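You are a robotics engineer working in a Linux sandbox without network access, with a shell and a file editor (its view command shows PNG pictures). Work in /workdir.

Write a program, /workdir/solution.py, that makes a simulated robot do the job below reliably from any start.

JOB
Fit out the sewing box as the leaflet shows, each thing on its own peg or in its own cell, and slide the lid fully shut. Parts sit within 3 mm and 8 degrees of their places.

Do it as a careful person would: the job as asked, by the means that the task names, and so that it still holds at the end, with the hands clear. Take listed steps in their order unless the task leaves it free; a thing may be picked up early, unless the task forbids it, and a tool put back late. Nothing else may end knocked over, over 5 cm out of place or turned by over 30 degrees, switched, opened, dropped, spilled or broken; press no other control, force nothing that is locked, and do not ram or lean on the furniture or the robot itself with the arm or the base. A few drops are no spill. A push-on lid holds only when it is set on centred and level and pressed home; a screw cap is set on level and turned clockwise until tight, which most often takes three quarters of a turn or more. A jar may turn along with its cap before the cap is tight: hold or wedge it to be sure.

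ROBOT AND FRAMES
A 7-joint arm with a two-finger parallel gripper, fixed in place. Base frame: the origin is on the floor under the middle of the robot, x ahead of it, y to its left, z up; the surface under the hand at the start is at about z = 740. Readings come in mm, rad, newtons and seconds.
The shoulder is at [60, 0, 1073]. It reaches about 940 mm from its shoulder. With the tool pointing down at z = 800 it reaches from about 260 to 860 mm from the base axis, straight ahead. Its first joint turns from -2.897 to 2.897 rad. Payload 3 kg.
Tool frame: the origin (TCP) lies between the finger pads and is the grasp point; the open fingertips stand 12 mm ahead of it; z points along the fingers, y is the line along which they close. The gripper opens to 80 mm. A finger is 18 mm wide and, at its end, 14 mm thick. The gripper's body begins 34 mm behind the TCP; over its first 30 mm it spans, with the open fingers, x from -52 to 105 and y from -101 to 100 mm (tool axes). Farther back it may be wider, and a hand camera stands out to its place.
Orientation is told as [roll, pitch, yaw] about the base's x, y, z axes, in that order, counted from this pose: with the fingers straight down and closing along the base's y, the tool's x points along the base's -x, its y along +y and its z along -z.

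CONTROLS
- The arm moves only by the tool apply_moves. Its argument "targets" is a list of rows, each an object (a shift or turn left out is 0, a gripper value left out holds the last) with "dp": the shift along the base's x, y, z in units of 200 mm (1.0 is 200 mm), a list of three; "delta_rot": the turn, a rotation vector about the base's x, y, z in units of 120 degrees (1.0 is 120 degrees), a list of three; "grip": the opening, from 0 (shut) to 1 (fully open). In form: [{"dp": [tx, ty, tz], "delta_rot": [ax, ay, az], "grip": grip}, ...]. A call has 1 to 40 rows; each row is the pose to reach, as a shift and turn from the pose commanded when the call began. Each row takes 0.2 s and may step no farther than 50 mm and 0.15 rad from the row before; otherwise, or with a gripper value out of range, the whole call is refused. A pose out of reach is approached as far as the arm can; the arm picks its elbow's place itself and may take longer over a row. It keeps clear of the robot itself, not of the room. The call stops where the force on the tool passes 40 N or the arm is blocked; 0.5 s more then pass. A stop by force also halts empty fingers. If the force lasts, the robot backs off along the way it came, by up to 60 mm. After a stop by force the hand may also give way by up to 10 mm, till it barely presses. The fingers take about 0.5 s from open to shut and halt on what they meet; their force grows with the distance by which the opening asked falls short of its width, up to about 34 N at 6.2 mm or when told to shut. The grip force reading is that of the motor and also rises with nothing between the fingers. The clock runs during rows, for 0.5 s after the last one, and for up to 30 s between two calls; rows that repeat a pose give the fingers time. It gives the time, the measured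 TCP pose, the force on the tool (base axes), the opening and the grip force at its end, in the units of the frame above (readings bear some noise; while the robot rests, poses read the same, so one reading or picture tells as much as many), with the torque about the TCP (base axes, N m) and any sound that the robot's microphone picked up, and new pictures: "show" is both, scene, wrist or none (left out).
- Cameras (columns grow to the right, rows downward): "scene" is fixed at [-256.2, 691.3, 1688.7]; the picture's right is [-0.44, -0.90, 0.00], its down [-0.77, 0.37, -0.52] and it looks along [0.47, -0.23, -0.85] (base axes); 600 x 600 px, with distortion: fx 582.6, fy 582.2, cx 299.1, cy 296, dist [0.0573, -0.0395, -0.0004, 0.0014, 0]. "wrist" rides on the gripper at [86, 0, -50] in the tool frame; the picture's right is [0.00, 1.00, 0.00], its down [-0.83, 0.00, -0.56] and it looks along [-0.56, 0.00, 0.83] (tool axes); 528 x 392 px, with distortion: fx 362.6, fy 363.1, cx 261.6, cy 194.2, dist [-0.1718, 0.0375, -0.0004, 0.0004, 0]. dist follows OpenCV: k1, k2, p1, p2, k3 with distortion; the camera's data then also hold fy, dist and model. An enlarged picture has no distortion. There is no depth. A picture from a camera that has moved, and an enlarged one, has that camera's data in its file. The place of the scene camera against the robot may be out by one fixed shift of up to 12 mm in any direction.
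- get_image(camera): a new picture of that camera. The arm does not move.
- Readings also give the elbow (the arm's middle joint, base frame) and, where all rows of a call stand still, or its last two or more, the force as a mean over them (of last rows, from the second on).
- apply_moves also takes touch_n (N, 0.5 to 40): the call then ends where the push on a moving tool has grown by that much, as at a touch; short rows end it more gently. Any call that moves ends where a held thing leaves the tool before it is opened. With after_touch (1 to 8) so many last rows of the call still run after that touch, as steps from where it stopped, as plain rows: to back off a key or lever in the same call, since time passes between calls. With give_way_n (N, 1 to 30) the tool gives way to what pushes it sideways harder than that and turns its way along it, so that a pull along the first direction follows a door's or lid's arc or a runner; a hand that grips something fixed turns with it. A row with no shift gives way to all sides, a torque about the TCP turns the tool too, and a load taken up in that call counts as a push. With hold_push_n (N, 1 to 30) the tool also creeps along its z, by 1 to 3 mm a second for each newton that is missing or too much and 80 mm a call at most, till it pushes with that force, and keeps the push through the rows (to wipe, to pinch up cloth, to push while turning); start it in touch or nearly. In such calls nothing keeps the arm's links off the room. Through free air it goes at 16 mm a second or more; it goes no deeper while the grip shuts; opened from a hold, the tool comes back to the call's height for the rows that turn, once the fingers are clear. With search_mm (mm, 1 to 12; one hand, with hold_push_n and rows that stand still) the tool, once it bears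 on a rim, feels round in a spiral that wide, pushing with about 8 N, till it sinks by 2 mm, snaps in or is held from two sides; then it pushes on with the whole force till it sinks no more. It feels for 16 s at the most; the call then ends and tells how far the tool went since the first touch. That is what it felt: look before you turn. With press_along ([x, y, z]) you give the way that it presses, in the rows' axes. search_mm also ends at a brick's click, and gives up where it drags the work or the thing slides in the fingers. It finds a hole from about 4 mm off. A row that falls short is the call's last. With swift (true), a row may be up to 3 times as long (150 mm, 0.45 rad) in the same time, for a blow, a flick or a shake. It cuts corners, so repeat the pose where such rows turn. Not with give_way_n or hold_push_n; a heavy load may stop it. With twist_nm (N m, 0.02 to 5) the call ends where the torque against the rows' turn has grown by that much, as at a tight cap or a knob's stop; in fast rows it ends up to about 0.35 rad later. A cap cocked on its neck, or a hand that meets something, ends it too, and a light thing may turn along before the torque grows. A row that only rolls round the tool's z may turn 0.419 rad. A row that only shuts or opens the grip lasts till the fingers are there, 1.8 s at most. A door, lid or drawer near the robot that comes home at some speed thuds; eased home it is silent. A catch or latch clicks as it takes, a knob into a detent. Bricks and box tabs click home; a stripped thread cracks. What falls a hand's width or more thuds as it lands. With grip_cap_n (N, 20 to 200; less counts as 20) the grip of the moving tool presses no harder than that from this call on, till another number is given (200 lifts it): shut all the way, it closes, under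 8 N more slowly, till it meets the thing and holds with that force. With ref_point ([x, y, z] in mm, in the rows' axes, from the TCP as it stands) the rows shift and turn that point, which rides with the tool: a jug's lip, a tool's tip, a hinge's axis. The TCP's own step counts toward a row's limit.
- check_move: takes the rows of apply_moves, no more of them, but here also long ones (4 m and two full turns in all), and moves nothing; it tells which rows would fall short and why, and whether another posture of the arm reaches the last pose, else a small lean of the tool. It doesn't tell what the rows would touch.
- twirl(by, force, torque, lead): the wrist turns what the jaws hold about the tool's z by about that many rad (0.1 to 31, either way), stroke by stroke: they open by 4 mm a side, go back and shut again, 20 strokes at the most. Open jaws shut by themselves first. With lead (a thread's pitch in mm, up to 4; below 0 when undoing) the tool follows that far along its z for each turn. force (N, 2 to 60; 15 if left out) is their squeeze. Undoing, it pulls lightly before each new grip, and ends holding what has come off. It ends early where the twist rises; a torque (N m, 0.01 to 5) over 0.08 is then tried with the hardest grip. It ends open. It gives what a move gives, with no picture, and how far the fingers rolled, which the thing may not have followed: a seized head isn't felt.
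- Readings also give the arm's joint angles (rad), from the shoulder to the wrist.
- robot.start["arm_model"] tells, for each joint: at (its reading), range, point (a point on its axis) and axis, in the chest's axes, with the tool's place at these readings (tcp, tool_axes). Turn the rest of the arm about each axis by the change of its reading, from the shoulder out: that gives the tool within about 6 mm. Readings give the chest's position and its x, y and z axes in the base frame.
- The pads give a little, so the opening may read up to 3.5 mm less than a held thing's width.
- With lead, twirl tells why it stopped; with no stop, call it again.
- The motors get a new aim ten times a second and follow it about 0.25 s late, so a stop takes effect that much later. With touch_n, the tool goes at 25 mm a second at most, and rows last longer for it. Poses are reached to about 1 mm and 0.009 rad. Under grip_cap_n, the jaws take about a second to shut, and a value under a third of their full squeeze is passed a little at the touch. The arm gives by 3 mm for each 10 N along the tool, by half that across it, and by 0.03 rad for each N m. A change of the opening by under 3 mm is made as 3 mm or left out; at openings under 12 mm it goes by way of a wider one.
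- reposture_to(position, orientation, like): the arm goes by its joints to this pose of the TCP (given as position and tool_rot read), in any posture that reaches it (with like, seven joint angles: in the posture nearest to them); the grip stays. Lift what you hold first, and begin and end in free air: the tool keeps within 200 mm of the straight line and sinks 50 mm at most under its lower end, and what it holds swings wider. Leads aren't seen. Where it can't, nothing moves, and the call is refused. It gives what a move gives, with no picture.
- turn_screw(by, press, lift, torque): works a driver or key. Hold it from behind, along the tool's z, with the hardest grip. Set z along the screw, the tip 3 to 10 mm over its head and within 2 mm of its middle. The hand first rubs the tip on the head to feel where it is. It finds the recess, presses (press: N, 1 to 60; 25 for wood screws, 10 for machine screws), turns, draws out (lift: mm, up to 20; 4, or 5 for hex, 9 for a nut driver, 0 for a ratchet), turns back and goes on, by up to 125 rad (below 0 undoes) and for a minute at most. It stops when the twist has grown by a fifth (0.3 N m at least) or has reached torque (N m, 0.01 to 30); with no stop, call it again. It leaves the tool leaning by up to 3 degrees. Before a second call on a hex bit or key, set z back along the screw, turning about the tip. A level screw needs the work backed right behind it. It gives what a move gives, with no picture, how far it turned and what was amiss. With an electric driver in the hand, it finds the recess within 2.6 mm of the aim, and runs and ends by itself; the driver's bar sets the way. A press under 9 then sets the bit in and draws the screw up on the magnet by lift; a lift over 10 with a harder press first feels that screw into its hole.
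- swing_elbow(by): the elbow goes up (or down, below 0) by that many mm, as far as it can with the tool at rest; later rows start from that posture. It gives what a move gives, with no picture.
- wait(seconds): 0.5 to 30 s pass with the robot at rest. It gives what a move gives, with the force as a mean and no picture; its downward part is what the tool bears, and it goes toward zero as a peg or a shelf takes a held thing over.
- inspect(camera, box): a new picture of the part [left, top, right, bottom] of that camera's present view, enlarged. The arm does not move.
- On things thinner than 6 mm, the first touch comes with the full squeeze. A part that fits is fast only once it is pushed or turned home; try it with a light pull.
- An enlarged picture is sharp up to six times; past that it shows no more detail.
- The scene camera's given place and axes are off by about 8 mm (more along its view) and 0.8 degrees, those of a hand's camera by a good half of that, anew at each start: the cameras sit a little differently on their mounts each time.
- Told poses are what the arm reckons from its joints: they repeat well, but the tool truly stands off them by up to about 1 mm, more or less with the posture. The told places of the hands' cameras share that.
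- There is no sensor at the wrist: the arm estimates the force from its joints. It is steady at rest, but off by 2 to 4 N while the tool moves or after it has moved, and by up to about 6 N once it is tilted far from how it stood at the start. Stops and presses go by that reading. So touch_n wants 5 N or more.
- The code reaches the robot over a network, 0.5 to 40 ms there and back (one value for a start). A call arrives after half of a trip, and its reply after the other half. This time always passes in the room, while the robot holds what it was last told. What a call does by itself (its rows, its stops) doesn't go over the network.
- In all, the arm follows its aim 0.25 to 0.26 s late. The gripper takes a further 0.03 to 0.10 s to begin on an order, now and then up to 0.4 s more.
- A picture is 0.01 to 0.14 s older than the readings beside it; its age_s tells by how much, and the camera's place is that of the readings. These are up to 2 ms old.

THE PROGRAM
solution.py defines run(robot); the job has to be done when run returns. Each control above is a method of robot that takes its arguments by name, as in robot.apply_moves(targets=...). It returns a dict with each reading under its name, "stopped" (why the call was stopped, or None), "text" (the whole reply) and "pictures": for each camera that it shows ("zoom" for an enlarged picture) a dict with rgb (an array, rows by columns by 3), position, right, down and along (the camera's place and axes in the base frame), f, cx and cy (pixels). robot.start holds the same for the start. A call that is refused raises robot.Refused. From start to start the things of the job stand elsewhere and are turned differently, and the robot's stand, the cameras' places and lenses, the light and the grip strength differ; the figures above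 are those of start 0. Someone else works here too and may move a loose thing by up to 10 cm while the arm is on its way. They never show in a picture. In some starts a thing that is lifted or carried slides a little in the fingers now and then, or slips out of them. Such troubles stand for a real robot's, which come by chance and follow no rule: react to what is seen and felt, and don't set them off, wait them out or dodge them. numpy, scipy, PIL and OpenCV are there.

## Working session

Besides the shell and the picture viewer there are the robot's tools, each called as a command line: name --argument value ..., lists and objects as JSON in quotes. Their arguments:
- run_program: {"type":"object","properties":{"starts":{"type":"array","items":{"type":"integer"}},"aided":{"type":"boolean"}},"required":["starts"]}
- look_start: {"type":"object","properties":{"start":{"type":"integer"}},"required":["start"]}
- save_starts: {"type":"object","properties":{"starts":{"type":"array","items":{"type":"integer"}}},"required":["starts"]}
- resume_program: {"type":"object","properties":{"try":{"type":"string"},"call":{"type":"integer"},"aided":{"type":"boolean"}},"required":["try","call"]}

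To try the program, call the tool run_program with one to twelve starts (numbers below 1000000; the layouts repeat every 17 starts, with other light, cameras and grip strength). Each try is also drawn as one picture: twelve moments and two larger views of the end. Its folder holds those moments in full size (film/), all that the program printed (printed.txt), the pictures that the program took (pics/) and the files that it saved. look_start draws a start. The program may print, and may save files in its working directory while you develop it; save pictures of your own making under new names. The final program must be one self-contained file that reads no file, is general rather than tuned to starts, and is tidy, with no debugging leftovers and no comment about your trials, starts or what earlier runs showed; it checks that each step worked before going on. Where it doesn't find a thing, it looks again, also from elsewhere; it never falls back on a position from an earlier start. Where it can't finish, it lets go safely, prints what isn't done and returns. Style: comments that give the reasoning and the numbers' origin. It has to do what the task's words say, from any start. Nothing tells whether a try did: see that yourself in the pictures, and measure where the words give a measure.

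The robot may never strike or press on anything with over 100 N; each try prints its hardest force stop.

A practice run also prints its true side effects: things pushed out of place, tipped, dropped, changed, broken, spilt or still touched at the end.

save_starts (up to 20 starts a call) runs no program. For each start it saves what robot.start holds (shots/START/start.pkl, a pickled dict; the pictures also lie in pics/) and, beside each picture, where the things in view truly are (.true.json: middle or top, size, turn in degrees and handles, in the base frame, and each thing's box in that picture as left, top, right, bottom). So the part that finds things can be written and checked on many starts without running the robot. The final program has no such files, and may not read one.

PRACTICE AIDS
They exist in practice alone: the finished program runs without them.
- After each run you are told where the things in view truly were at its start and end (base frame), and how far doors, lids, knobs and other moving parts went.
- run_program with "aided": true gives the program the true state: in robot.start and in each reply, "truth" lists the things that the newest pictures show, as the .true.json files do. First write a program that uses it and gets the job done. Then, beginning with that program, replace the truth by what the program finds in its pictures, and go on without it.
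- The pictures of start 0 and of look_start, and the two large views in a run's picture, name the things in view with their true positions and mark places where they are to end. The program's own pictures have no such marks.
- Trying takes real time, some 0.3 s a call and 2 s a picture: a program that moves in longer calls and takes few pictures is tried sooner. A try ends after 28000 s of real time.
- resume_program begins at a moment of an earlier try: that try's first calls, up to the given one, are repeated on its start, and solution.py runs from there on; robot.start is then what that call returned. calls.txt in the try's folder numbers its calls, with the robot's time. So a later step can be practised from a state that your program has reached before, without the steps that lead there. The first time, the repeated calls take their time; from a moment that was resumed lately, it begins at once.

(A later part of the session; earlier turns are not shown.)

```bash
cd /workdir && cat src/g_job.py
```

```text
# --------------------------------------------------------------------- job

class Fitting(Part):
    """A part with its place on a base, which is the box or the bobbin block.

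    Where the fingers don't fit beside it, it is let go up to drop mm above its
    seat; guided tells that a peg or groove then leads it down.
    """

    def __init__(self, kind, base, place, drop=0, guided=True):
        super().__init__(kind)
        self.base, self.place, self.drop, self.guided = base, place, drop, guided

    @property
    def home(self):
        return self.base.pose @ self.place

    def errors(self):
        """How far it is from its place: mm and degrees."""
        home, poses = self.home, [self.pose @ same for same in self.kind.alike]
        if self.kind.is_round:
            degrees = min(angle(pose[:3, 2], home[:3, 2]) for pose in poses)
        else:
            degrees = np.degrees(min(norm(rotvec(home, pose)) for pose in poses))
        return norm(self.middle - carry(home, self.shape.middle)), degrees

    def settle(self):
        """Once home it rests level on its seat: keep only the measured shift and heading.
        Of the poses that look alike the nearest counts, so the block's pins keep their order."""
        home = self.home
        off = min((inv(home) @ self.pose @ same for same in self.kind.alike), key=lambda p: -np.trace(p))
        self.pose = home @ shift(*off[:2, 3]) @ turn(Z, heading(off[:3, 0]))

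    def is_home(self):
        """Within the task's 3 mm and 8 degrees, less a little for the measuring."""
        if self.pose is None or self.base.pose is None:
            return False
        mm, degrees = self.errors()
        return mm < 2.5 and degrees < 7


def leaflet_steps(box):
    """The parts in the leaflet's order, each with its place as the leaflet shows it.
    A divider's x points away from the tall wall at one of its ends."""
    block = Fitting(BLOCK, box, shift(0, CELL_Y, FLOOR), 22, guided=False)
    return [
        Fitting(LONG, box, shift(0, LONG_Y, FLOOR)),
        *(Fitting(SHORT, box, shift(x, CELL_Y, FLOOR) @ turn(Z, 90)) for x in (-SHORT_X, SHORT_X)),
        *(Fitting(reel, box, shift(x, PEG_Y, FLOOR), 23.5) for reel, x in zip(REELS, PEG_XS)),
        Fitting(THIMBLE, box, shift(POST_X, PEG_Y, POST_SEAT), 10),
        block,
        *(Fitting(BOBBIN, block, shift(*pin, BLOCK_TOP), 9.5) for pin in PINS),
        Fitting(TAPE, box, shift(CELL_X, CELL_Y, FLOOR), 22, guided=False),
        Fitting(CUSHION, box, shift(-CELL_X, CELL_Y, FLOOR), 30, guided=False),
    ]


class Job:
    def __init__(self, robot):
        self.box, self.lid = Part(BOX), Part(LID)
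        self.steps = leaflet_steps(self.box)
        self.bench = Bench(robot, self.box, self.lid, [Part(RACK), *self.steps])
        self.arm = self.bench.arm
        self.width = self.grasped = 0.0     # of the held part: its true width, and the opening read
        self.bias = np.eye(4)               # by which the picture misplaces the held part
        self.failed = []                    # tool poses at which taking the present part has failed
        self.parked = set()                 # the parts that have been set on a free spot

    # ---- planning

    def takes(self, part):
        """The options for taking the part from where it is; the pads need 3 mm of play each."""
        pose, kind = part.pose, part.kind
        if len(kind.alike) >= len(SPINS) and abs(pose[2, 2]) < 0.998:
            # Spin a leaning round thing in thought so that one of the grips closes level.
            pose = pose @ turn(Z, heading(pose[2, :2]))
        poses = [pose @ same for same in kind.alike]
        rolls = (0,) if kind is LID else (0, -8, 8, -16, 16)
        return Options(kind.grips, poses, 0, self.bench.obstacles(part), 6, self.failed, rolls)

    def gives(self, part, grips, count):
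        """The options for letting the part go at count heights over its seat; the pads open by 2 mm each."""
        drops = 0.3 + np.r_[np.linspace(0, part.drop, count * bool(part.drop) or 1), part.drop + np.r_[0.7, 1.5, 3]]
        poses = [shift(z=drop) @ part.home @ same for drop in drops for same in part.kind.alike]
        costs = drops * (0.15 if part.guided else 0.5) + 6 * np.maximum(drops - 0.3 - part.drop, 0)
        return Options(grips, poses, np.repeat(costs, len(part.kind.alike)), self.bench.obstacles(part), 4)

    def parks(self, part, grips, tilt):
        """The options for setting the part down on a free spot of the board, upright (tilt 0)
        or lying (90).  The camera leaves the hand no quarter turn close to the board, so a round
        part may be let go leaning, by up to half the angle at which it would topple."""
        bench, shape = self.bench, part.shape
        spots = carry(bench.board, grid(np.arange(-330, 331, 15), np.arange(-150, 151, 15), [BOARD_HEIGHT]))
        awkward = abs(norm((spots - SHOULDER)[:, :2], axis=1) - 540) / 12
        rests = [(turn(X, -tilt), 0)]
        if part.kind.is_round:
            leans = np.arange(0, heading([shape.middle[2], shape.solids[:, 3].max()]) / 2 + 1, 15)
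            rests = [(turn(Y, side * (tilt + lean)), lean / 10) for lean in leans for side in (-1, 1)]
        poses, costs = [], []
        for (rest, cost), spun in itertools.product(rests, SPINS):
            rest = part.kind.grounded(rest)
            rest = spun @ shift(*-carry(rest, shape.middle)[:2]) @ rest
            if not poses or not part.kind.is_round:
                points = spots[:, None] + carry(rest, shape.skin[:14])
                room = distance(bench.things(part), points, 70).min(1)
                inward = (BOARD_HALF - abs(carry(inv(bench.board), points)[..., :2])).min((1, 2))
                scores = np.where((room > 6) & (inward > 5), room + np.minimum(inward, 50) - awkward, -np.inf)
            poses.append(shift(*spots[scores.argmax()] + 0.3 * Z) @ rest)
            costs.append(cost if np.isfinite(scores.max()) else np.inf)
        return Options(grips, poses, costs, bench.obstacles(part), 8)

    def plan_aside(self, part, takes):
        """A plan to stand the part on a free spot.  Upside down, or lying in a tight
        place, it may have to be laid there first, which costs another move."""
        upright, lying = (Plan(takes, self.parks(part, part.kind.grips, tilt)) for tilt in (0, 90))
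        return lying if lying.cost + (100 if part in self.parked else 12) < upright.cost else upright

    def choose(self, part):
        """A plan for the part's next move, and whether that move ends in its place."""
        takes, gives = self.takes(part), self.gives(part, part.kind.grips, 9)
        direct, ideal = Plan(takes, gives), Plan(gives)
        # Setting it down on the way is a second move, worth it only for a much better plan.
        if direct.cost <= ideal.cost + 9:
            return direct, True
        aside = self.plan_aside(part, takes)
        return (direct, True) if direct.cost < aside.cost + ideal.cost else (aside, False)

    # ---- handling

    def grasp(self, part, plan, views):
        """Grip the part; False if it has moved since the views or isn't held as planned."""
        arm, bench, width = self.arm, self.bench, plan.grip.width
        relative = inv(part.pose) @ plan.tools[0]
        opening = width + 6 + 2 * np.clip(plan.rooms[0] - 3, 0, 4)
        if bench.travel(shift(z=50) @ plan.tools[0], opening):
            view, cover = bench.snap(), bench.cover(part)
            pose = refine(part.shape, part.pose, [view] + views, spread_of(0.5, 15 / part.shape.radius), cover)
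            in_sight = view.sees(carry(pose, part.kind.core), cover).mean() > 0.5
            if in_sight and likeness(part.kind, pose, [view], cover) < 0.2:
                return False
            tool = pose @ relative
            arm.go(shift(z=45) @ tool)
            if arm.feel(tool) or norm(arm.pose[:3, 3] - tool[:3, 3]) < 1.5:
                arm.grip(0)
                # The pads give, so the opening reads up to 3.5 mm under the width.
                if max(1, width - 4.5) < arm.opening < width + 2:
                    planned = inv(plan.grip.pose)
                    bench.held, bench.hold = part, inv(arm.pose) @ tool @ planned
                    bench.hold[1, 3] = planned[1, 3]        # the pads have centred it
                    self.width, self.grasped, self.bias = width, arm.opening, np.eye(4)
                    return True
                arm.grip(opening)
            arm.rise(50)
        self.failed.append(plan.tools[0])
        return False

    def lift(self):
        self.arm.rise(45)
        return self.still_held()

    def still_held(self):
        bench = self.bench
        if self.arm.opening < max(0.8, self.grasped - 3):
            bench.held.pose, bench.held = self.arm.pose @ bench.hold, None
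        return bench.held is not None

    def measure_hold(self, view):
        """See how the part sits in the fingers.  One view tells distance poorly, so the
        part is taken to slide only as gravity pulls it, and to pivot between the pads."""
        bench, fits = self.bench, []
        part, axes = bench.held, view.tool[:3, :3]
        along = np.c_[np.cross(axes[:, 1], Z), axes[:, 1], Z]
        lever = part.middle - carry(view.tool, (0, 0, TIP - 5))
        for mm, degrees, handicap in ((0.6, 1, 1), (4, 7, 0.8)):
            degrees = min(degrees, 120 * mm / part.shape.radius)
            sag = 2 if part is self.lid else 0.5
            spread = spread_of((0.3, 0.3, mm), (sag, degrees, 0.5), along, axes, lever)
            pose = refine(part.shape, part.pose @ self.bias, [view], spread)
            fits.append((handicap * likeness(part.kind, pose, [view]), pose @ inv(self.bias)))
        score, pose = best_of(fits)
        if score > 0.15:
            part.pose, bench.hold = pose, inv(view.tool) @ pose
        return score

    def carry_to(self, tool):
        """Take the held part there and measure it in the fingers; the view, or None if it is lost."""
        self.bench.travel(tool)
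        if not self.still_held():
            return None
        view = self.bench.snap()
        self.measure_hold(view)
        return view

    def let_go(self, opening):
        bench = self.bench
        bench.held.pose, bench.held = self.arm.pose @ bench.hold, None
        self.arm.grip(opening)
        self.arm.rise(50)

    def lower_divider(self, part, goal):
        """A divider has 0.5 mm of play at each end.  So it is dipped in at the tall wall
        first, laid against that wall, and only then levelled and led down into its ribs."""
        arm, home = self.arm, part.home
        end, dip = part.shape.solids[:, 0].min(), 2 * (part.kind is LONG)
        way = []
        for x, z, degrees in ((2, 60, dip), (2, 40, dip), (-1, 40, dip), (-1, 37, dip / 3), (-0.5, 30, 0)):
            change = shift(end + x, 0, z) @ turn(Y, -degrees) @ shift(-end)
            way += route(way[-1] if way else arm.aim, home @ change @ inv(home) @ goal, 2.5 if z < 60 else 10)
        # The bevels need some push to guide it; it is down when it meets the floor.
        if arm.follow(way, touch_n=12):
            arm.feel(shift(z=-2) @ goal, touch=12)

    def set_in(self, part, plan):
        """Carry the held part over its place, aim by a picture, and lower it by feel."""
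        arm, bench, tool = self.arm, self.bench, plan.tools[-1]
        for aside in ((0, 0), (0, 0), (0, 1.2), (0, -1.2), (1.2, 0), (-1.2, 0)):
            foot = carry(tool @ bench.hold, part.shape.skin)[:, 2].min()
            view = self.carry_to(shift(z=self.box.pose[2, 3] + RIM + 13 - foot) @ tool)
            if view is None:
                return
            for base in dict.fromkeys([self.box, part.base]):
                if not bench.track(base, [view]):
                    bench.relocate(base)
            gives = self.gives(part, [Grip(inv(bench.hold), self.width)], 30)
            gives.prefer(tool)
            plan = Plan(gives)
            if np.isinf(plan.cost):
                break
            tool = plan.tools[0]
            if norm((tool - view.tool)[:2, 3]) > 10 or norm(arm.aim[:3, 3] - view.tool[:3, 3]) > 10:
                continue        # too far from where the picture was taken: aim again
            goal = shift(*part.home[:3, :2] @ aside) @ tool
            arm.go(raised(goal, arm.aim[2, 3]))
            if part.kind in (LONG, SHORT):
                self.lower_divider(part, goal)
                reached = arm.pose[2, 3] < goal[2, 3] + 8
            else:
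                reached = arm.feel(goal, 25) or arm.pose[2, 3] < goal[2, 3] + 1.5
            if not self.still_held():
                return
            if reached:
                self.let_go(self.width + 4 + 2 * np.clip(plan.rooms[0] - 3, 0, 3))
                part.pose = part.home
                return
        self.set_down(part)

    def set_down(self, part, plan=None):
        """Set the held part on a free spot, to be taken again from there."""
        arm, bench = self.arm, self.bench
        for tilt in (0, 90):
            if plan is None or np.isinf(plan.cost):
                plan = Plan(self.parks(part, [Grip(inv(bench.hold), self.width)], tilt))
        if np.isinf(plan.cost):
            raise Stuck(f"there is no way to set the {part.kind.name} down")
        planned = plan.tools[-1]
        goal = planned @ inv(plan.grip.pose)
        if self.carry_to(shift(z=25 + part.shape.radius / 3) @ planned) is None:
            return
        # Of the poses that look alike, take the one that turns the hand least.
        tool = min((goal @ same @ inv(bench.hold) for same in part.kind.alike),
                   key=lambda pose: norm(rotvec(planned, pose)))
        arm.feel(raised(tool, arm.aim[2, 3]), 0)
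        arm.feel(shift(z=-0.8) @ tool)
        self.let_go(self.width + 12)
        self.parked.add(part)

    def install(self, part):
        """Move the part until a look shows it in its place."""
        self.failed = []
        for _ in range(9):
            views = self.bench.locate(part)
            if not views:
                return False
            if part.is_home():
                part.settle()
                return True
            if part.kind is TAPE:
                self.bench.find_tab(part, views)
            plan, final = self.choose(part)
            if np.isinf(plan.cost):
                if not self.make_room(part):
                    return False
            elif self.grasp(part, plan, views) and self.lift():
                (self.set_in if final else self.set_down)(part, plan)
        return False

    def make_room(self, part):
        """Move a loose neighbour away from a part that the hand can't get at; False if there is none."""
        def gap(other):
            return distance([part], carry(other.pose, other.shape.skin), 200).min()

        loose = [other for other in self.bench.known(part) if other in self.steps and not other.is_home()]
        for other in sorted(loose, key=gap):
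            if gap(other) < 60 and (views := self.bench.locate(other)):
                plan = self.plan_aside(other, self.takes(other))
                if np.isfinite(plan.cost):
                    if self.grasp(other, plan, views) and self.lift():
                        self.set_down(other, plan)
                    self.bench.locate(other)
                    return True
        return False

    def recheck(self):
        """Before the lid goes on: see that no part was put out of place by a later one."""
        bench = self.bench
        views = bench.look_at(carry(self.box.pose, [(0, 0, FLOOR)]), 220, bench.cover(), 3)
        if not bench.track(self.box, views):
            bench.relocate(self.box)
        for part in self.steps:
            if part.is_home():
                score, pose = bench.fit(part, views)
                # A part that the others hide too much for a fit is taken to be where it was seen.
                part.pose = pose if score > SURE else part.pose
            if not part.is_home() and part.base.pose is not None:
                self.install(part)

    # ---- the lid

    def lid_pose(self, depth, lift=0.5):
        """The lid with its nose so far into the grooves, and so high over the sill."""
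        return self.box.pose @ shift(MOUTH_X + LID_HALF - depth, 0, SILL + lift)

    def lid_depth(self):
        """How far the lid is in its grooves; 0 if it is elsewhere."""
        if self.lid.pose is None:
            return 0
        start = self.lid_pose(0)
        x, y, z = carry(inv(start) @ self.lid.pose, (KNOB_X, 0, 0))
        return KNOB_X - x if np.hypot(y, z) < 4 and norm(rotvec(start, self.lid.pose)) < 0.1 else 0

    def lid_at(self, depth):
        return Options(LID.grips, [self.lid_pose(depth)], 0, self.bench.obstacles(self.lid), 6)

    def tare_lid(self):
        """The lid's nose is out of the picture, 16 cm from the knob, where the fit's least
        bias would be millimetres.  So learn that bias while the held lid still lies flat."""
        bench, pose = self.bench, self.arm.pose @ self.bench.hold
        flat = shift(*pose[:2, 3], self.box.pose[2, 3]) @ turn(Z, heading(pose[:3, 0]))
        if abs(pose[2, 3] - flat[2, 3]) < 2.5 and norm(rotvec(pose, flat)) < 0.03:
            pose = flat
        view = bench.snap()
        self.measure_hold(view)
        self.bias = inv(pose) @ self.lid.pose
        bench.hold = inv(view.tool) @ pose

    def enter_lid(self):
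        """Lead the held lid half way into its grooves.  Their mouth is 6 mm high and narrows
        to 4; the lid is 3 thick.  If its nose misses, the light box is shoved along without
        a force that could be felt, so the fixed camera watches the box."""
        arm, bench, lift = self.arm, self.bench, 1.4
        for _ in range(4):
            if self.carry_to(self.lid_pose(-20, 25) @ inv(bench.hold)) is None:
                return
            tool = self.lid_pose(-10, lift) @ inv(bench.hold)
            arm.go(raised(tool, arm.aim[2, 3]))
            arm.feel(tool)
            # The hand's own small error of angle tells at the nose too: make up for it.
            nose = carry(bench.hold, (-LID_HALF, 0, 0))
            amends, seen = shift(*carry(tool, nose) - carry(arm.pose, nose)), bench.watch_box()
            for stage in ([(-8, lift), (4, lift), (16, lift - 0.9)], [(45, lift - 0.9)]):
                tools = [arm.aim] + [amends @ self.lid_pose(*step) @ inv(bench.hold) for step in stage]
                arm.follow([pose for a, b in itertools.pairwise(tools) for pose in route(a, b, 2)], touch_n=15)
                seen = bench.watch_box(seen)
                self.lid.pose = arm.pose @ bench.hold
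                if self.lid_depth() < stage[-1][0] - 5:
                    break
            depth = self.lid_depth()
            if depth > 25:
                arm.follow(route(arm.aim, self.lid_pose(130) @ inv(bench.hold), 5), touch_n=20)
                if self.still_held():
                    self.let_go(self.width + 12)
                return
            # Stuck at once, it was under the sill; stuck later, it was against the grooves' lips.
            lift += 1.5 if depth < 2 else -1.5
            arm.go(amends @ self.lid_pose(-12, 1) @ inv(bench.hold), 3)
            if not self.still_held():
                return
        self.set_down(self.lid)

    def push_lid(self):
        """Push the lid home with one finger behind the knob, so that only its own weight
        rubs in the grooves.  2 mm more than the way needs move the box, not the lid."""
        arm, play = self.arm, 4
        plan = Plan(self.takes(self.lid), self.lid_at(GROOVE_LENGTH + play + 2))
        if np.isinf(plan.cost):
            raise Stuck("the lid's knob is out of reach")
        start, end = plan.tools
        self.bench.travel(shift(z=25) @ start, plan.grip.width + 2 * play)
        if arm.feel(start):
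            arm.feel(end, 20, 20)
            arm.go(shift(*play * self.box.pose[:3, 0]) @ arm.aim, 2)
            self.lid.pose = self.lid_pose(GROOVE_LENGTH)
        arm.rise(50)

    def shut_lid(self):
        """Move the lid until a look shows it shut."""
        self.failed = []
        for _ in range(9):
            views = self.bench.locate(self.lid)
            if not views:
                return False
            depth = self.lid_depth()
            if depth > GROOVE_LENGTH - 1.2:
                return True
            if depth > 0:
                self.push_lid()
                continue
            plan = Plan(self.takes(self.lid), self.lid_at(-20), self.lid_at(130))
            if np.isinf(plan.cost):
                raise Stuck("the lid can't be brought to its grooves")
            if self.grasp(self.lid, plan, views):
                self.tare_lid()
                if self.lift():
                    self.enter_lid()
        return False

    # ---- the whole

    def work(self):
        """Do all steps; tells whether the lid is shut.  It stays off while a part is amiss."""
        self.bench.take_stock()
        for part in self.steps:
            if part.base is self.box or part.base.is_home():
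                self.install(part)
        self.recheck()
        return all(part.is_home() for part in self.steps) and self.shut_lid()

    def retire(self):
        """Put down what is still held, and take the hand clear."""
        arm, bench = self.arm, self.bench
        if bench.held:
            with contextlib.suppress(Stuck):
                self.set_down(bench.held)
        if bench.held:
            arm.feel(shift(z=TABLE - arm.aim[2, 3]) @ arm.aim)
            self.let_go(OPEN)
        arm.go(raised(arm.aim, TABLE + 220))


def run(robot):
    job, shut = Job(robot), False
    try:
        shut = job.work()
    except (Stuck, robot.Refused) as trouble:
        print("Stopped:", trouble)
    with contextlib.suppress(robot.Refused):
        job.retire()
    undone = [f"the {part.kind.name} is not in its place" for part in job.steps if not part.is_home()]
    undone += ["the lid is not shut"] * (not shut)
    print("Not done: " + "; ".join(undone) if undone else "Done: all parts are in place and the lid is shut.")
```

```bash
cd /workdir && cat src/a_head.py src/e_arm.py
```

```text
"""Fit out the sewing box as its leaflet shows and slide the lid shut.

Every thing is known by its shape.  The wrist camera is first calibrated on
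the box; then each part is found by colour and outline, taken, measured again
in the fingers, and set in.  A part that lies on its side or too far out is
first stood up on a free spot of the board.  After each step a new picture has
to show the part in its place, or the step is done again.

Lengths are in mm and poses are 4 x 4 matrices.  Sizes are those of the kit's
parts, measured in enlarged pictures.
"""
import contextlib
import itertools
from functools import cached_property, lru_cache

import cv2
import numpy as np
from numpy.linalg import inv, norm
from scipy.spatial.transform import Rotation

X, Y, Z = np.eye(3)
DOWN = np.diag([-1.0, 1, -1, 1])        # the tool's axes when its orientation reads zero
TIP = 12.0                              # the fingertips stand so far ahead of the TCP
RANDOM = np.random.default_rng(0)


# ---------------------------------------------------------------- geometry

def shift(x=0.0, y=0.0, z=0.0):
    pose = np.eye(4)
    pose[:3, 3] = x, y, z
    return pose


def turn(axis, degrees):
    pose = np.eye(4)
    pose[:3, :3] = Rotation.from_rotvec(np.radians(degrees) * axis).as_matrix()
    return pose


def frame(x_axis, y_axis, z_axis, origin):
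    """A pose from its axes, which are squared up as they may be rounded."""
    pose = shift(*origin)
    pose[:3, :3] = Rotation.from_matrix(np.c_[x_axis, y_axis, z_axis]).as_matrix()
    return pose


def carry(pose, points):
    return np.asarray(points, float) @ pose[:3, :3].T + pose[:3, 3]


def nudge(pose, step, about):
    """The pose shifted by step[:3] and turned by step[3:] (rad) about a point."""
    move = np.eye(4)
    move[:3, :3] = Rotation.from_rotvec(step[3:]).as_matrix()
    move[:3, 3] = about + step[:3] - move[:3, :3] @ about
    return move @ pose


def unit(v):
    v = np.asarray(v, float)
    return v / (norm(v, axis=-1, keepdims=True) + 1e-12)


def rotvec(start, end):
    return Rotation.from_matrix(end[:3, :3] @ start[:3, :3].T).as_rotvec()


def angle(a, b):
    return np.degrees(np.arccos(np.clip(unit(a) @ unit(b), -1, 1)))


def heading(v):
    return np.degrees(np.arctan2(v[1], v[0]))


def wrap(degrees):
    return (degrees + 180) % 360 - 180


def ramp(values, zero, one):
    return np.clip((values - zero) / (one - zero), 0, 1)


def grid(*axes):
    return np.stack(np.meshgrid(*axes, indexing="ij"), -1).reshape(-1, len(axes))


# --------------------------------------------------------------------- arm

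SHOULDER = np.array([60.0, 0.0, 1073.0])
OPEN = 80.0


def twist(poses):
    """The tool's turn about the upright (degrees), its lean left aside."""
    r = poses[..., :3, :3] @ DOWN[:3, :3]
    return np.degrees(np.arctan2(r[..., 1, 0] - r[..., 0, 1], r[..., 0, 0] + r[..., 1, 1]))


def bearing(points):
    return np.degrees(np.arctan2(points[..., 1], points[..., 0] - SHOULDER[0]))


def spin(poses):
    """How far the last joint is from the middle of its range, which spans 164 degrees each way."""
    return wrap(twist(poses) - bearing(poses[..., :3, 3]) - 45)


def strain(poses):
    """A cost for how awkward each tool pose is; infinite where it is out of reach.

    By the arm's model the wrist's centre lies 207 mm behind the TCP and 88 mm
    toward the shoulder, and the elbow keeps it 205 to 719 mm from the shoulder.
    """
    ahead = poses[..., :3, 2]
    wrist = poses[..., :3, 3] - 207 * ahead - SHOULDER
    reach = norm(wrist - 88 * unit(wrist - (wrist * ahead).sum(-1, keepdims=True) * ahead), axis=-1)
    tilt, turned = np.degrees(np.arccos(np.clip(-ahead[..., 2], -1, 1))), abs(spin(poses))
    roll = np.degrees(np.arcsin(np.clip(poses[..., 2, 1], -1, 1)))
    cost = ((tilt / 25) ** 2 + (roll / 12) ** 2
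            + 4 * (ramp(reach, 665, 710) + ramp(reach, 275, 220) + ramp(turned, 110, 150)))
    return np.where((reach > 710) | (reach < 220) | (turned > 150) | (tilt > 58), np.inf, cost)


def route(start, end, stride):
    """Poses on the straight way to end, at most stride mm and 0.13 rad apart.
    The hand turns that way round which keeps the last joint in its range."""
    leans = [rotvec(turn(Z, twist(pose)) @ DOWN, pose) for pose in (start, end)]
    count = int(norm(end[:3, 3] - start[:3, 3]) / stride) + 1
    while True:
        poses = [start]
        for t in np.arange(1, count + 1) / count:
            point = (1 - t) * start[:3, 3] + t * end[:3, 3]
            upright = turn(Z, bearing(point) + 45 + (1 - t) * spin(start) + t * spin(end)) @ DOWN
            poses.append(nudge(upright, np.r_[point, (1 - t) * leans[0] + t * leans[1]], np.zeros(3)))
        sharpest = max(norm(rotvec(a, b)) for a, b in itertools.pairwise(poses))
        if sharpest <= 0.13:
            return poses[1:]
        count = int(count * sharpest / 0.125) + 1


def raised(pose, z):
    """The pose lifted to at least that height."""
    return shift(z=max(0.0, z - pose[2, 3])) @ pose


@lru_cache(maxsize=100)
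def hand_points(opening, fine):
    """Points on the hand in the tool frame, and the extra room that each should get.
    Without fine only the corners are given."""
    def between(low, high, step):
        return np.linspace(low, high, int((high - low) / step) + 2 if fine else 2)

    # A finger by its z: half width, inner and outer face.  It is straight for
    # 18 mm from the tip and then bends outward to its mount.
    zs, halves, inners, outers = np.array([(-34, 11, 11, 26), (-22, 9, 10, 25), (-4, 9, 0, 15), (TIP, 9, 0, 14.3)]).T
    points = []
    for z in np.unique(np.r_[zs, between(zs[0], TIP, 2.5)]):
        half, inner, outer = (np.interp(z, zs, values) for values in (halves, inners, outers))
        xs, ys = between(-half, half, 3), between(inner, outer, 3)
        points += [(x, s * (opening / 2 + y), z) for x, y in grid(xs, ys) for s in (-1, 1)
                   if z == TIP or abs(x) == half or y == outer]
    fingers = len(points)
    # Body, the block at its back, the camera, and the wrist above them.
    for xs, ys, zs in (((-20, 20), (-101, 101), (-50, -35)), ((-32, 32), (-103, 103), (-100, -55)),
                       ((-52, -28), (-18, 18), (-75, -45)), ((70, 100), (-22, 22), (-69, -47)),
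                       ((70, 110), (-22, 22), (-100, -66)), ((-55, 55), (-55, 55), (-280, -100))):
        block = grid(between(*xs, 12), between(*ys, 12), between(*zs, 25))
        points += [p for p in block if p[0] in xs or p[1] in ys or p[2] == zs[1]]
    return np.array(points), 3.0 * (np.arange(len(points)) >= fingers)


def clearance(things, tools, opening, fine=True, most=10.0):
    """The least room, up to most, between the hand and the things at each tool pose."""
    points, extra = hand_points(round(opening), fine)
    spots = points @ tools[:, :3, :3].transpose(0, 2, 1) + tools[:, None, :3, 3]
    return np.minimum((distance(things, spots, most + 3) - extra).min(1), most)


class Arm:
    """Moves by absolute tool poses, in the frame in which the wrist camera's place is told."""

    def __init__(self, robot):
        self.robot = robot
        camera_says = told_pose(robot.start["pictures"]["wrist"]) @ inv(MOUNT)
        self.offset = camera_says[:3, 3] - robot.start["position"]
        self.read(robot.start)
        self.aim = self.pose

    def read(self, reply):
        self.pose = shift(*(reply["position"] + self.offset))
        self.pose[:3, :3] = Rotation.from_euler("xyz", reply["tool_rot"]).as_matrix() @ DOWN[:3, :3]
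        self.opening, self.force = reply["gripper_width"], np.array(reply["ft_force"])

    def rows(self, poses):
        return [{"dp": list((pose[:3, 3] - self.aim[:3, 3]) / 200),
                 "delta_rot": list(rotvec(self.aim, pose) / np.radians(120))} for pose in poses]

    def follow(self, poses, opening=None, **options):
        """Go through the poses; tells whether the last one was reached without a stop."""
        while poses:
            # A row tells its turn from where the call began, so keep that under half a turn.
            count = next((i for i, p in enumerate(poses[:40]) if norm(rotvec(self.aim, p)) > 2.8), 40)
            leg, poses = poses[:count], poses[count:]
            grip = {} if opening is None else {"grip": min(opening / OPEN, 1.0)}
            reply = self.robot.apply_moves(targets=[row | grip for row in self.rows(leg)], **options)
            self.read(reply)
            miss = np.r_[self.pose[:3, 3] - leg[-1][:3, 3], rotvec(leg[-1], self.pose)]
            if reply["stopped"] or norm(miss[:3]) > 2.5 or norm(miss[3:]) > 0.025:
                self.aim = self.pose
                return False
            # The next rows count from the pose commanded, which the readings only
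            # scatter round: follow them slowly.
            self.aim = nudge(leg[-1], 0.25 * miss, leg[-1][:3, 3])
        return True

    def go(self, pose, stride=20):
        return self.follow(route(self.aim, pose, stride))

    def feel(self, pose, slow=15, touch=7):
        """Go there unless something is touched; the last slow mm at 10 mm/s,
        since the arm runs on for a quarter of a second after a touch."""
        way = self.aim[:3, 3] - pose[:3, 3]
        near = shift(*(unit(way) * slow)) @ pose
        poses = route(self.aim, near, 5) + route(near, pose, 2) if norm(way) > slow else route(self.aim, pose, 2)
        return self.follow(poses, touch_n=touch)

    def rise(self, mm):
        """Straight up, gently at first."""
        start = shift(z=min(mm, 12)) @ self.aim
        return self.follow(route(self.aim, start, 5) + route(start, shift(z=mm) @ self.aim, 20))

    def grip(self, opening):
        self.read(self.robot.apply_moves(targets=[{"grip": min(opening / OPEN, 1.0)}]))


# ---------------------------------------------------------------- planning

class Options:
    """One end of a transfer: what each grip costs at each pose that the thing may have
    there.  The costs start too low and are worked out only where they may matter."""

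    def __init__(self, grips, poses, costs, obstacles, play, shunned=(), rolls=(0,)):
        """With rolls, the pads may also stand askew by so many degrees: closing, they tip the thing."""
        self.grips, self.obstacles, self.play = grips, obstacles, play
        square = np.array(poses) @ np.array([grip.pose for grip in grips])[:, None]
        self.tools = np.hstack([square @ shift(z=TIP - 3) @ turn(X, roll) @ shift(z=3 - TIP) for roll in rolls])
        askew = np.outer([grip.width for grip in grips], np.repeat(np.abs(rolls), len(poses))) / 50
        self.plain = strain(self.tools) + costs + askew
        for tool in shunned:
            apart = abs(self.tools - tool)
            self.plain += 4 * ((apart[..., :3, :3].max((2, 3)) < 0.2) & (apart[..., :3, 3].max(2) < 15))
        self.costs, self.room = self.plain.copy(), np.zeros(self.plain.shape)
        self.least = self.costs.min(1)
        self.checks = np.zeros(self.plain.shape, int)

    def prefer(self, tool):
        """Charge for turning the hand away from this pose."""
        self.plain += abs(spin(self.tools) - spin(tool)) / 15
        self.costs = self.plain.copy()

    def improve(self, g):
        """Check the best pose for this grip one step further; False if nothing is left to check."""
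        best = self.costs[g].argmin()
        if self.checks[g, best] == 2:
            return False
        fine = bool(self.checks[g, best])
        cheapest = np.argsort(self.costs[g])[:50]
        some = [best] if fine else cheapest[(self.checks[g, cheapest] == 0) & np.isfinite(self.costs[g, cheapest])]
        room = clearance(self.obstacles, self.tools[g, some], self.grips[g].width + self.play, fine)
        crowding = np.where(room > 0.4, 12 / np.clip(room, 0.4, 8) - 1.5, np.inf)
        self.room[g, some], self.costs[g, some] = room, self.plain[g, some] + crowding
        self.checks[g, some] += 1
        self.least[g] = self.costs[g].min()
        return True


class Plan:
    """The cheapest grip that suits all ends; for each end the index of the thing's
    pose, the tool's pose and the room round the hand.  Its cost is infinite if none does."""

    def __init__(self, *ends):
        grips = ends[0].grips
        own = np.array([grip.cost for grip in grips])
        while True:
            totals = own + sum(end.least for end in ends)
            g = totals.argmin()
            if np.isinf(totals[g]) or not any(end.improve(g) for end in ends):
                break
        self.cost, self.grip = totals[g], grips[g]
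        self.picks = [end.costs[g].argmin() for end in ends]
        self.tools = [end.tools[g, i] for end, i in zip(ends, self.picks)]
        self.rooms = [end.room[g, i] for end, i in zip(ends, self.picks)]
```

```bash
cd /workdir && cat src/d_things.py
```

```text
# ------------------------------------------------------------------ things

def stances(*rests):
    """Turns in which a thing may rest, from (axis, tilt, sweep, count): tilted so
    about that axis, then turned to count headings over sweep degrees."""
    return [turn(Z, sweep * i / count) @ turn(axis, tilt)
            for axis, tilt, sweep, count in rests for i in range(count)]


def half_turn(axis, z=0.0):
    return shift(z=z) @ turn(axis, 180) @ shift(z=-z)


class Grip:
    """A way to hold a thing: the tool's pose in the thing's frame, the width
    between the pads, and a cost that grows as the hold gets less sure."""

    def __init__(self, pose, width, cost=0.0):
        self.pose, self.width, self.cost = pose, width, cost


def pinch(point, closing, tilt, width, cost):
    """The grip with the middle of the fingertips at a point, closing along that
    heading (0 is the thing's y) and tilted so far about the closing line."""
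    return Grip(shift(*point) @ turn(Z, closing) @ turn(Y, tilt) @ DOWN @ shift(z=-TIP), width, cost)


def barrel_grips(width, low, high, tilts, closings=(0,), at=(0, 0)):
    """Grips across a round body that is about that wide from low to high."""
    grips, heights = [], np.arange(low + 0.25, high, 0.5)
    axis = np.c_[np.tile(at, (len(heights), 1)), heights]
    for tilt, closing, depth in itertools.product(tilts, closings, (3.5, 5, 7, 10, 14)):
        grip = pinch((*at, high - depth if abs(tilt) < 90 else low + depth), closing, tilt, width, 0)
        x, _, z = carry(inv(grip.pose), axis).T
        on_pad = 0.5 * ((abs(x) < 9) & (z < TIP) & (z > TIP - 18)).sum()
        if on_pad >= 3:
            grip.cost = 24 / min(on_pad, 12) - 2
            grips.append(grip)
    return grips


def waist_grips(width, z, tilts):
    """Grips across a lying round body at its height z, the fingertips reaching past its axis."""
    return [Grip(shift(z=z) @ turn(Y, side * tilt) @ DOWN @ shift(z=past - TIP), width, 12 / past - 1.5)
            for tilt in tilts for side in (-1, 1) for past in (2, 4, 7)]


def end_grips(radius, height):
    """Grips on the two flat ends of a spool, to get a lying one out of a tight spot."""
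    return [Grip(shift(radius - depth, 0, height / 2) @ turn(Y, 90) @ turn(Z, 90) @ DOWN @ shift(z=-TIP),
                 height, 24 / depth) for depth in (4, 6, 9, 13)]


def divider_grips(offsets, ribs=()):
    """By its faces from above; lying on its back it offers only a pair of ribs."""
    grips = [pinch((x, 0, DIVIDER_HEIGHT - depth), closing, tilt, 5, abs(x) / 8 + 14 / depth - 1)
             for x in offsets for depth in (9, 14) for closing in (0, 180) for tilt in (-30, -15, 0, 15, 30)]
    for x, side, tilt in itertools.product(ribs, (-1, 1), (35, 40, 45, 50, 60, 75, 90, 105, 120)):
        # The pads' corner leads; it stays 1 mm clear of the plate.
        point = x, -3.5 - 9 * abs(np.cos(np.radians(tilt))), 24 if tilt <= 50 else 17
        grips.append(pinch(point, 90 * side, -side * tilt, 13.5, 6))
    return grips


def block_grips():
    """Its cell leaves no room beside it, so it is best held by two of its pins."""
    grips = []
    for flip, tilt in itertools.product((0, 180), (-30, -15, 0, 15, 30)):
        for depth in (5, 7, 10):
            z, cost = PIN_TOP - depth, 24 / depth - 2
            grips += [pinch((0, y, z), 90 + flip, tilt, 36.2, cost + 0.5) for y in (-19, 19)]
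            grips += [pinch((x, 0, z), flip, tilt, 43.2, cost + 0.5) for x in (-15.5, 15.5)]
        grips += [pinch((0, 0, 8), closing + flip, tilt, width, 0) for closing, width in ((90, 56), (0, 66))]
    return grips


class Kind:
    """What a sort of thing looks like, how it may rest and how it may be held.

    rests: the stances that a search tries; the first is the usual one.
    wobble: how far (degrees, about its own axes) it may be from the nearest of them.
    twins: half turns that only its small details tell from the true pose.
    alike: turns that make no difference to it.
    above: the height from which on it has its colour.
    """

    def __init__(self, name, shape, colour, rests, wobble=7, twins=(), alike=(), above=0, grips=()):
        self.name, self.shape, self.colour, self.grips = name, shape, colour, grips
        self.wobble, self.twins, self.alike = wobble, twins, list(alike) or [np.eye(4)]
        self.core = shape.core[shape.core[:, 2] > above][:40]
        self.stances = [self.grounded(stance) for stance in stances(*rests)]
        self.usual = rests[0][3]
        self.is_round = self.usual == 1
        # For each stance a point near the middle, then a dozen more to test for colour.
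        anchor = self.core[norm(self.core - self.core.mean(0), axis=1).argmin()]
        self.probes = np.array([carry(stance, np.vstack([anchor, self.core[:12]])) for stance in self.stances])

    def grounded(self, stance):
        return shift(z=-carry(stance, self.shape.edges[:, :3])[:, 2].min()) @ stance


UPRIGHT, LEANING = (X, 0, 0, 1), (X, 20, 360, 8)
SPOOL_RESTS = [UPRIGHT, LEANING, (X, 44, 360, 12), (X, 70, 360, 12), (X, 90, 180, 12)]
SPINS = stances((X, 0, 360, 24))
TILTS, STEEP_TILTS = [-45, -30, -22, -15, -7, 0, 7, 15, 22, 30, 45], [52, 60, 68, 75, 80, 85, 90]


def spool_kind(name, colour, flange, thread, height, lip, bore):
    either_end = SPINS + [spin @ half_turn(Y, height / 2) for spin in SPINS]
    grips = (barrel_grips(2 * flange, 0, height, TILTS) + waist_grips(2 * flange, height / 2, STEEP_TILTS)
             + end_grips(flange, height))
    return Kind(name, spool_shape(flange, thread, height, lip, bore), colour, SPOOL_RESTS,
                alike=either_end, grips=grips)


DIVIDER_TURNS = [half_turn(axis, DIVIDER_HEIGHT / 2) for axis in (X, Y, Z)]
BOX = Kind("box", box_shape(), "brown", [(X, 0, 180, 60)], (0.1, 0.1, 1.5), [half_turn(Z)], above=20)
RACK = Kind("divider holder", rack_shape(), "wood", [(X, 0, 180, 45)], (1, 1, 2))
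# The knob is off the lid's middle: only pads before and behind it keep the nose from sinking.
LID = Kind("lid", lid_shape(), "brown", [(X, 0, 360, 120)], 1.5, above=3,
           grips=barrel_grips(23.8, 11.4, 22.1, range(-30, 31, 15), (90, 270), (KNOB_X, 0)))
LONG = Kind("long divider", divider_shape(109.5, (-SHORT_X, SHORT_X)), "wood",
            [(X, 0, 180, 72), (X, -90, 180, 72)], (6, 2, 1.5), DIVIDER_TURNS,
            grips=divider_grips((0, -18, 18), (-SHORT_X, SHORT_X)))
SHORT = Kind("short divider", divider_shape(39.5, ()), "wood", [(X, 0, 180, 36), (X, 90, 180, 30)], (5, 3, 3),
             alike=[np.eye(4)] + DIVIDER_TURNS, grips=divider_grips((0, -12, 12)))
BLOCK = Kind("bobbin block", block_shape(), "wood", [(X, 0, 180, 30)], 4,
             alike=[np.eye(4), half_turn(Z)], grips=block_grips())
REELS = [spool_kind(f"{colour} reel", colour, 12.95, 12.1, 34, 2, 3.9)
         for colour in ("pink", "orange", "green", "purple")]
BOBBIN = spool_kind("bobbin", "cream", 10.1, 9.3, 11.7, 1, 3.1)
THIMBLE = Kind("thimble", thimble_shape(), "brass", [UPRIGHT, LEANING, (X, 86, 360, 24), (X, 180, 0, 1)], 7,
               [half_turn(X, 10.4)], SPINS, grips=barrel_grips(16.5, 1, 17, TILTS + list(range(135, 226, 15)))
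               + waist_grips(16.5, 10, STEEP_TILTS + [105]))
TAPE = Kind("tape measure", tape_shape(), "yellow", [UPRIGHT, LEANING, (X, 90, 180, 12)],
            grips=barrel_grips(50, 3, 15, (-30, -15, -7, 0, 7, 15, 30), range(0, 360, 10)))
CUSHION = Kind("pincushion", cushion_shape(), "red", [UPRIGHT, LEANING, (X, 90, 360, 16)], above=17,
               alike=stances((X, 0, 360, 36)), grips=barrel_grips(49.6, 0, 13.7, TILTS))


class Thing:
    def __init__(self, shape, pose):
        self.shape, self.pose = shape, pose

    @property
    def middle(self):
        return carry(self.pose, self.shape.middle)


def distance(things, points, most):
    """How far each point is from the nearest of the things, up to most."""
    flat = points.reshape(-1, 3)
    gaps, low, high = np.full(len(flat), float(most)), flat.min(0), flat.max(0)
    for thing in things:
        if norm(np.clip(thing.middle, low, high) - thing.middle) < thing.shape.radius + most:
            gaps = np.minimum(gaps, thing.shape.distance(carry(inv(thing.pose), flat), most))
    return gaps.reshape(points.shape[:-1])


class Part(Thing):
    """A thing of a known kind; its pose is None while it is not found."""

    def __init__(self, kind):
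        super().__init__(kind.shape, None)
        self.kind = kind


# --------------------------------------------------------------- searching

# A true thing has a likeness of 0.4 to 0.8; chance fits mostly stay under 0.3.
LIKELY, SURE = 0.3, 0.42


def likeness(kind, pose, views, cover=()):
    """From 0 to 1, how well the views bear out such a thing at this pose: its edges
    are there, its colour fills it, and that colour ends at its contour."""
    edges, inside, outside = [], [], []
    for m in match_all(views, kind.shape, pose, cover, 1.0):
        # Edges of a rare direction count for more, or any two parallel lines would do.
        ways = np.rint(np.angle(m.normals @ [1, 1j]) * 4 / np.pi).astype(int) % 4
        shares = np.bincount(ways)[ways] ** -0.5
        edges.append(m.nearest(np.zeros(m.count), m.width(0.3))[1] * shares / shares.mean())
        mask, core = m.view.mask(kind.colour), carry(pose, kind.core)
        inside.append(sample(mask, m.view.project(core[m.view.sees(core, cover)])) / 255)
        outside.append(1 - sample(mask, m.pixels + m.outward * (2 + m.scale))[m.outward.any(1)] / 255)
    if not edges:
        return 0.0
    edges, inside, outside = map(np.concatenate, (edges, inside, outside))
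    if len(inside) < 4 or len(outside) < 5:
        return 0.0
    return edges.sum() / (len(edges) + 10) * min(1.0, inside.mean() / 0.8) * (0.45 + 0.55 * outside.mean())


def propose(kind, count, view, level, allowed, cover):
    """Rough poses, with scores, where one view shows something like this kind resting
    at the given level in one of its first count stances; allowed(points) limits where."""
    mask, shape, probes = view.mask(kind.colour), kind.shape, kind.probes[:count]
    scale = view.scale(view.meet(view.centre[None], level)[0])
    size = 2 * round(4 * scale) + 1
    seeds = cv2.morphologyEx(mask, cv2.MORPH_OPEN, np.ones((3, 3)))
    seeds = (cv2.morphologyEx(seeds, cv2.MORPH_CLOSE, np.ones((size, size))) > 128) & view.valid
    stride = max(1, round(0.8 * shape.step * scale))
    pixels = np.argwhere(seeds[::stride, ::stride])[:, ::-1] * stride
    if not len(pixels):
        return []
    points = view.meet(pixels, level + shape.middle[2])
    keep = allowed(points)
    pixels = pixels[keep][view.sees(points[keep], cover)]

    def flat(offsets):
        return np.rint(offsets).astype(int) @ [1, mask.shape[1]]

    # Within a small tile of the picture, a moved thing is just a moved outline.
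    tiles, found = (pixels // (64 * max(1, scale))) @ [1, 100], []
    for tile in np.unique(tiles):
        spots = pixels[tiles == tile]
        origin = spots.mean(0)
        anchors = view.meet(np.tile(origin, (count, 1)), level + probes[:, 0, 2:])
        moves = anchors - probes[:, 0]
        offsets = flat(view.project(probes[:, 1:] + moves[:, None]) - origin)
        filled = mask.take(flat(spots)[:, None] + offsets[:, None], mode="clip").mean(2) / 255
        for i in np.nonzero(filled.max(1) > 0.7)[0]:
            pose, good = shift(*moves[i]) @ kind.stances[i], filled[i] > 0.7
            sight = unit((view.eye - carry(pose, shape.middle)) @ pose[:3, :3])
            starts, ends = view.project(carry(pose, shape.sketch(tuple(np.rint(8 * sight)))))
            ways = unit(ends - starts) @ [1, 1j]
            grain = view.grain.take(flat(spots[good])[:, None] + flat(starts - origin), mode="clip")
            score = filled[i, good] * np.maximum(-(grain * ways.conj() ** 2).real, 0).mean(1)
            best = view.meet(spots[good][[score.argmax()]], anchors[i, 2])[0]
            found.append((score.max(), shift(*(best - anchors[i])) @ pose, view))
    return found


def best_variant(kind, pose, views, cover):
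    """Of the pose, its twins and the nearest plain rest, the one that fits best,
    with its likeness.  The less likely ones have to fit clearly better."""
    shape, poses = kind.shape, [pose]
    if kind is LONG:
        # Its long edges fit as well when it is slid along them.
        slid = [pose @ shift(x) @ ends for x in np.arange(-40, 40, 2) for ends in (np.eye(4), half_turn(Z))]
        best = max(slid, key=lambda p: likeness(kind, p, views[:2], cover))
        poses = [refine(shape, best, views, spread_of(1, (2, 0.5, 0.5), about=best[:3, :3]), cover)]
    poses += [refine(shape, poses[0] @ twin, views, spread_of(0.8, 30 / shape.radius), cover) for twin in kind.twins]
    score, pose = max(((likeness(kind, p, views, cover) * (0.9 if p[2, 2] < -0.5 else 1), p) for p in poses),
                      key=lambda pair: pair[0])
    up = pose[2, :3]
    rest = min((np.sign(up[2] + 1e-9) * Z, unit([up[0], up[1], 0])), key=lambda axis: angle(axis, up))
    if angle(rest, up) < 20:
        lean = unit(np.cross(pose[:3, :3] @ rest, Z)) * np.radians(angle(rest, up))
        level = nudge(pose, np.r_[0, 0, 0, lean], carry(pose, shape.middle))
        level = refine(shape, level, views, spread_of(1, (0.02, 0.02, 60 / shape.radius)), cover)
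        if (level_score := likeness(kind, level, views, cover)) > 0.93 * score:
            return max(score, level_score), level
    return score, pose


def search(kind, views, levels, allowed, cover=(), wanted=1):
    """Poses of things of this kind in the views, as (likeness, pose), best first.
    The unusual stances are tried only if the usual ones leave a doubt."""
    shape, found = kind.shape, []
    for count in sorted({kind.usual, len(kind.stances)}):
        rough = [guess for view in views for level in levels
                 for guess in propose(kind, count, view, level, allowed, cover)]
        rough.sort(key=lambda guess: -guess[0])
        tried = []
        for score, pose, view in rough:
            if len(tried) == 4 + 4 * wanted or score < 0.4 * rough[0][0]:
                break
            middle = carry(pose, shape.middle)
            near = [other for other in tried if norm(carry(other, shape.middle) - middle) < 0.6 * shape.radius]
            sure = [other for like, other in found if like > SURE]
            if (len(near) >= 3 or any(norm(rotvec(other, pose)) < 0.05 for other in near)
                    or any(norm(carry(other, shape.middle) - middle) < 0.6 * shape.radius for other in sure)):
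                continue
            tried.append(pose)
            seeing = [v for v in views if v.sees(carry(pose, kind.core), cover).mean() > 0.4]
            seeing = sorted(seeing, key=lambda v: (v is not view, -v.scale(middle)))[:4]
            # One view leaves the distance open: the thing may stand a board's height lower.
            sight = unit(middle - view.eye)
            across = unit(np.cross(sight, view.pose[:3, 0]))
            axes = np.c_[across, np.cross(sight, across), sight]
            pose = refine(shape, pose, seeing, spread_of((1.5, 1.5, 6), kind.wobble, axes, pose[:3, :3]), cover)
            if (distance(cover, carry(pose, kind.core), 1) < 0).mean() < 0.3 \
                    and likeness(kind, pose, seeing, cover) > LIKELY / 2:
                found = distinct(kind, found + [best_variant(kind, pose, seeing, cover)])
            if sum(like > SURE for like, _ in found) >= wanted:
                return found
    return found


def distinct(kind, found):
    """The finds, best first, without those that overlap a better one."""
    kept = []
    for score, pose in sorted(found, key=lambda pair: -pair[0]):
        others = [Thing(kind.shape, other) for _, other in kept]
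        if (distance(others, carry(pose, kind.core), 3) < 2).mean() < 0.2:
            kept.append((score, pose))
    return kept


def plan_points(views, colours, z, least_area):
    """Points of the level z in big patches that most views show in these colours."""
    share = sum(view.from_above(np.maximum.reduce([view.mask(c) for c in colours]), z).astype(np.float32)
                for view in views)
    seen = sum(view.from_above(np.full_like(view.valid, 255, np.uint8), z).astype(np.float32) for view in views)
    patches = cv2.morphologyEx(np.uint8(share > 0.6 * seen + 1), cv2.MORPH_OPEN, np.ones((5, 5)))
    _, labels, stats, _ = cv2.connectedComponentsWithStats(patches)
    big = stats[:, cv2.CC_STAT_AREA] * PLAN_STEP ** 2 > least_area
    return np.argwhere(big[labels] & (labels > 0))[:, ::-1] * PLAN_STEP - PLAN_HALF


def find_board(views, top):
    """The blue board's pose, with y away from the robot; None if too little shows."""
    points = plan_points(views, ["deep blue"], top, 12000)
    if len(points) * PLAN_STEP ** 2 < 60000:
        return None
    middle, sides, degrees = cv2.minAreaRect(np.float32(points))
    pose = shift(*middle, top - BOARD_HEIGHT) @ turn(Z, degrees + 90 * (sides[0] < sides[1]))
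    return pose @ turn(Z, 180 * (pose[:2, 1] @ middle < 0))


def find_clutter(views, board):
    """Coloured heaps far bigger than any part, as 20 mm posts 60 mm high."""
    points = plan_points(views, ["pink", "yellow", "red", "green", "purple"], board[2, 3] + 30, 4000)
    clutter = Shape(1)
    for x, y in np.unique(points // 20, axis=0) * 20:
        clutter.solid((x, x + 20), (y, y + 20), (0, 60))
    return [Thing(clutter, shift(z=board[2, 3]))] if len(points) else []


def find_leaflet(views, board):
    """The leaflet behind the board, from points of its print that two views share.
    It leans back by 30 degrees and is 420 x 310 mm; all under it counts as solid."""
    sift, points = cv2.SIFT_create(contrastThreshold=0.01), [np.zeros((0, 3))]
    marks = [(view, *sift.detectAndCompute(view.rgb, np.uint8(view.valid))) for view in views]
    for (a, a_keys, a_codes), (b, b_keys, b_codes) in itertools.combinations(marks, 2):
        pairs = cv2.BFMatcher(crossCheck=True).match(a_codes, b_codes)
        u = unit(a.meet(np.array([a_keys[p.queryIdx].pt for p in pairs]), 0) - a.eye)
        v = unit(b.meet(np.array([b_keys[p.trainIdx].pt for p in pairs]), 0) - b.eye)
        normal = np.cross(u, v)
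        reach = (np.cross(b.eye - a.eye, v) * normal).sum(1) / (normal ** 2).sum(1)
        points.append((a.eye + u * reach[:, None])[(abs(unit(normal) @ (b.eye - a.eye)) < 1.2) & (reach > 50)])
    points = carry(inv(board), np.vstack(points))
    points = points[(points[:, 2] > 15) & (points[:, 1] > BOARD_HALF[1])]
    faces = [turn(Z, yaw) @ shift(y=foot) @ turn(X, -30)
             for yaw, foot in grid(np.arange(-25, 25, 0.5), np.arange(BOARD_HALF[1], 400, 2))]
    hits = [(abs(carry(inv(face), points)[:, 1]) < 2.5).sum() for face in faces]
    if max(hits) < 10:
        return []
    face = board @ faces[np.argmax(hits)]
    # Its pale ends hardly show, but the two dark sides of the box in its last panel do.
    sides = grid([73.5, 177.5], [0], np.arange(25, 76, 5))

    def darkness(x, view):
        points = carry(face @ shift(x), sides)
        left, on, right = (sample(view.tones[..., 1], view.project(points + off * face[:3, 0]))
                           for off in (-7, 0, 7))
        return (np.minimum(left, right) - on)[view.sees(points)].sum()

    x = max(np.arange(-250, 250, 1.5), key=lambda x: sum(darkness(x, view) for view in views))
    return [Thing(Shape(1).solid((-212, 212), (-2, 150), (0, 315)), face @ shift(x))]
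```

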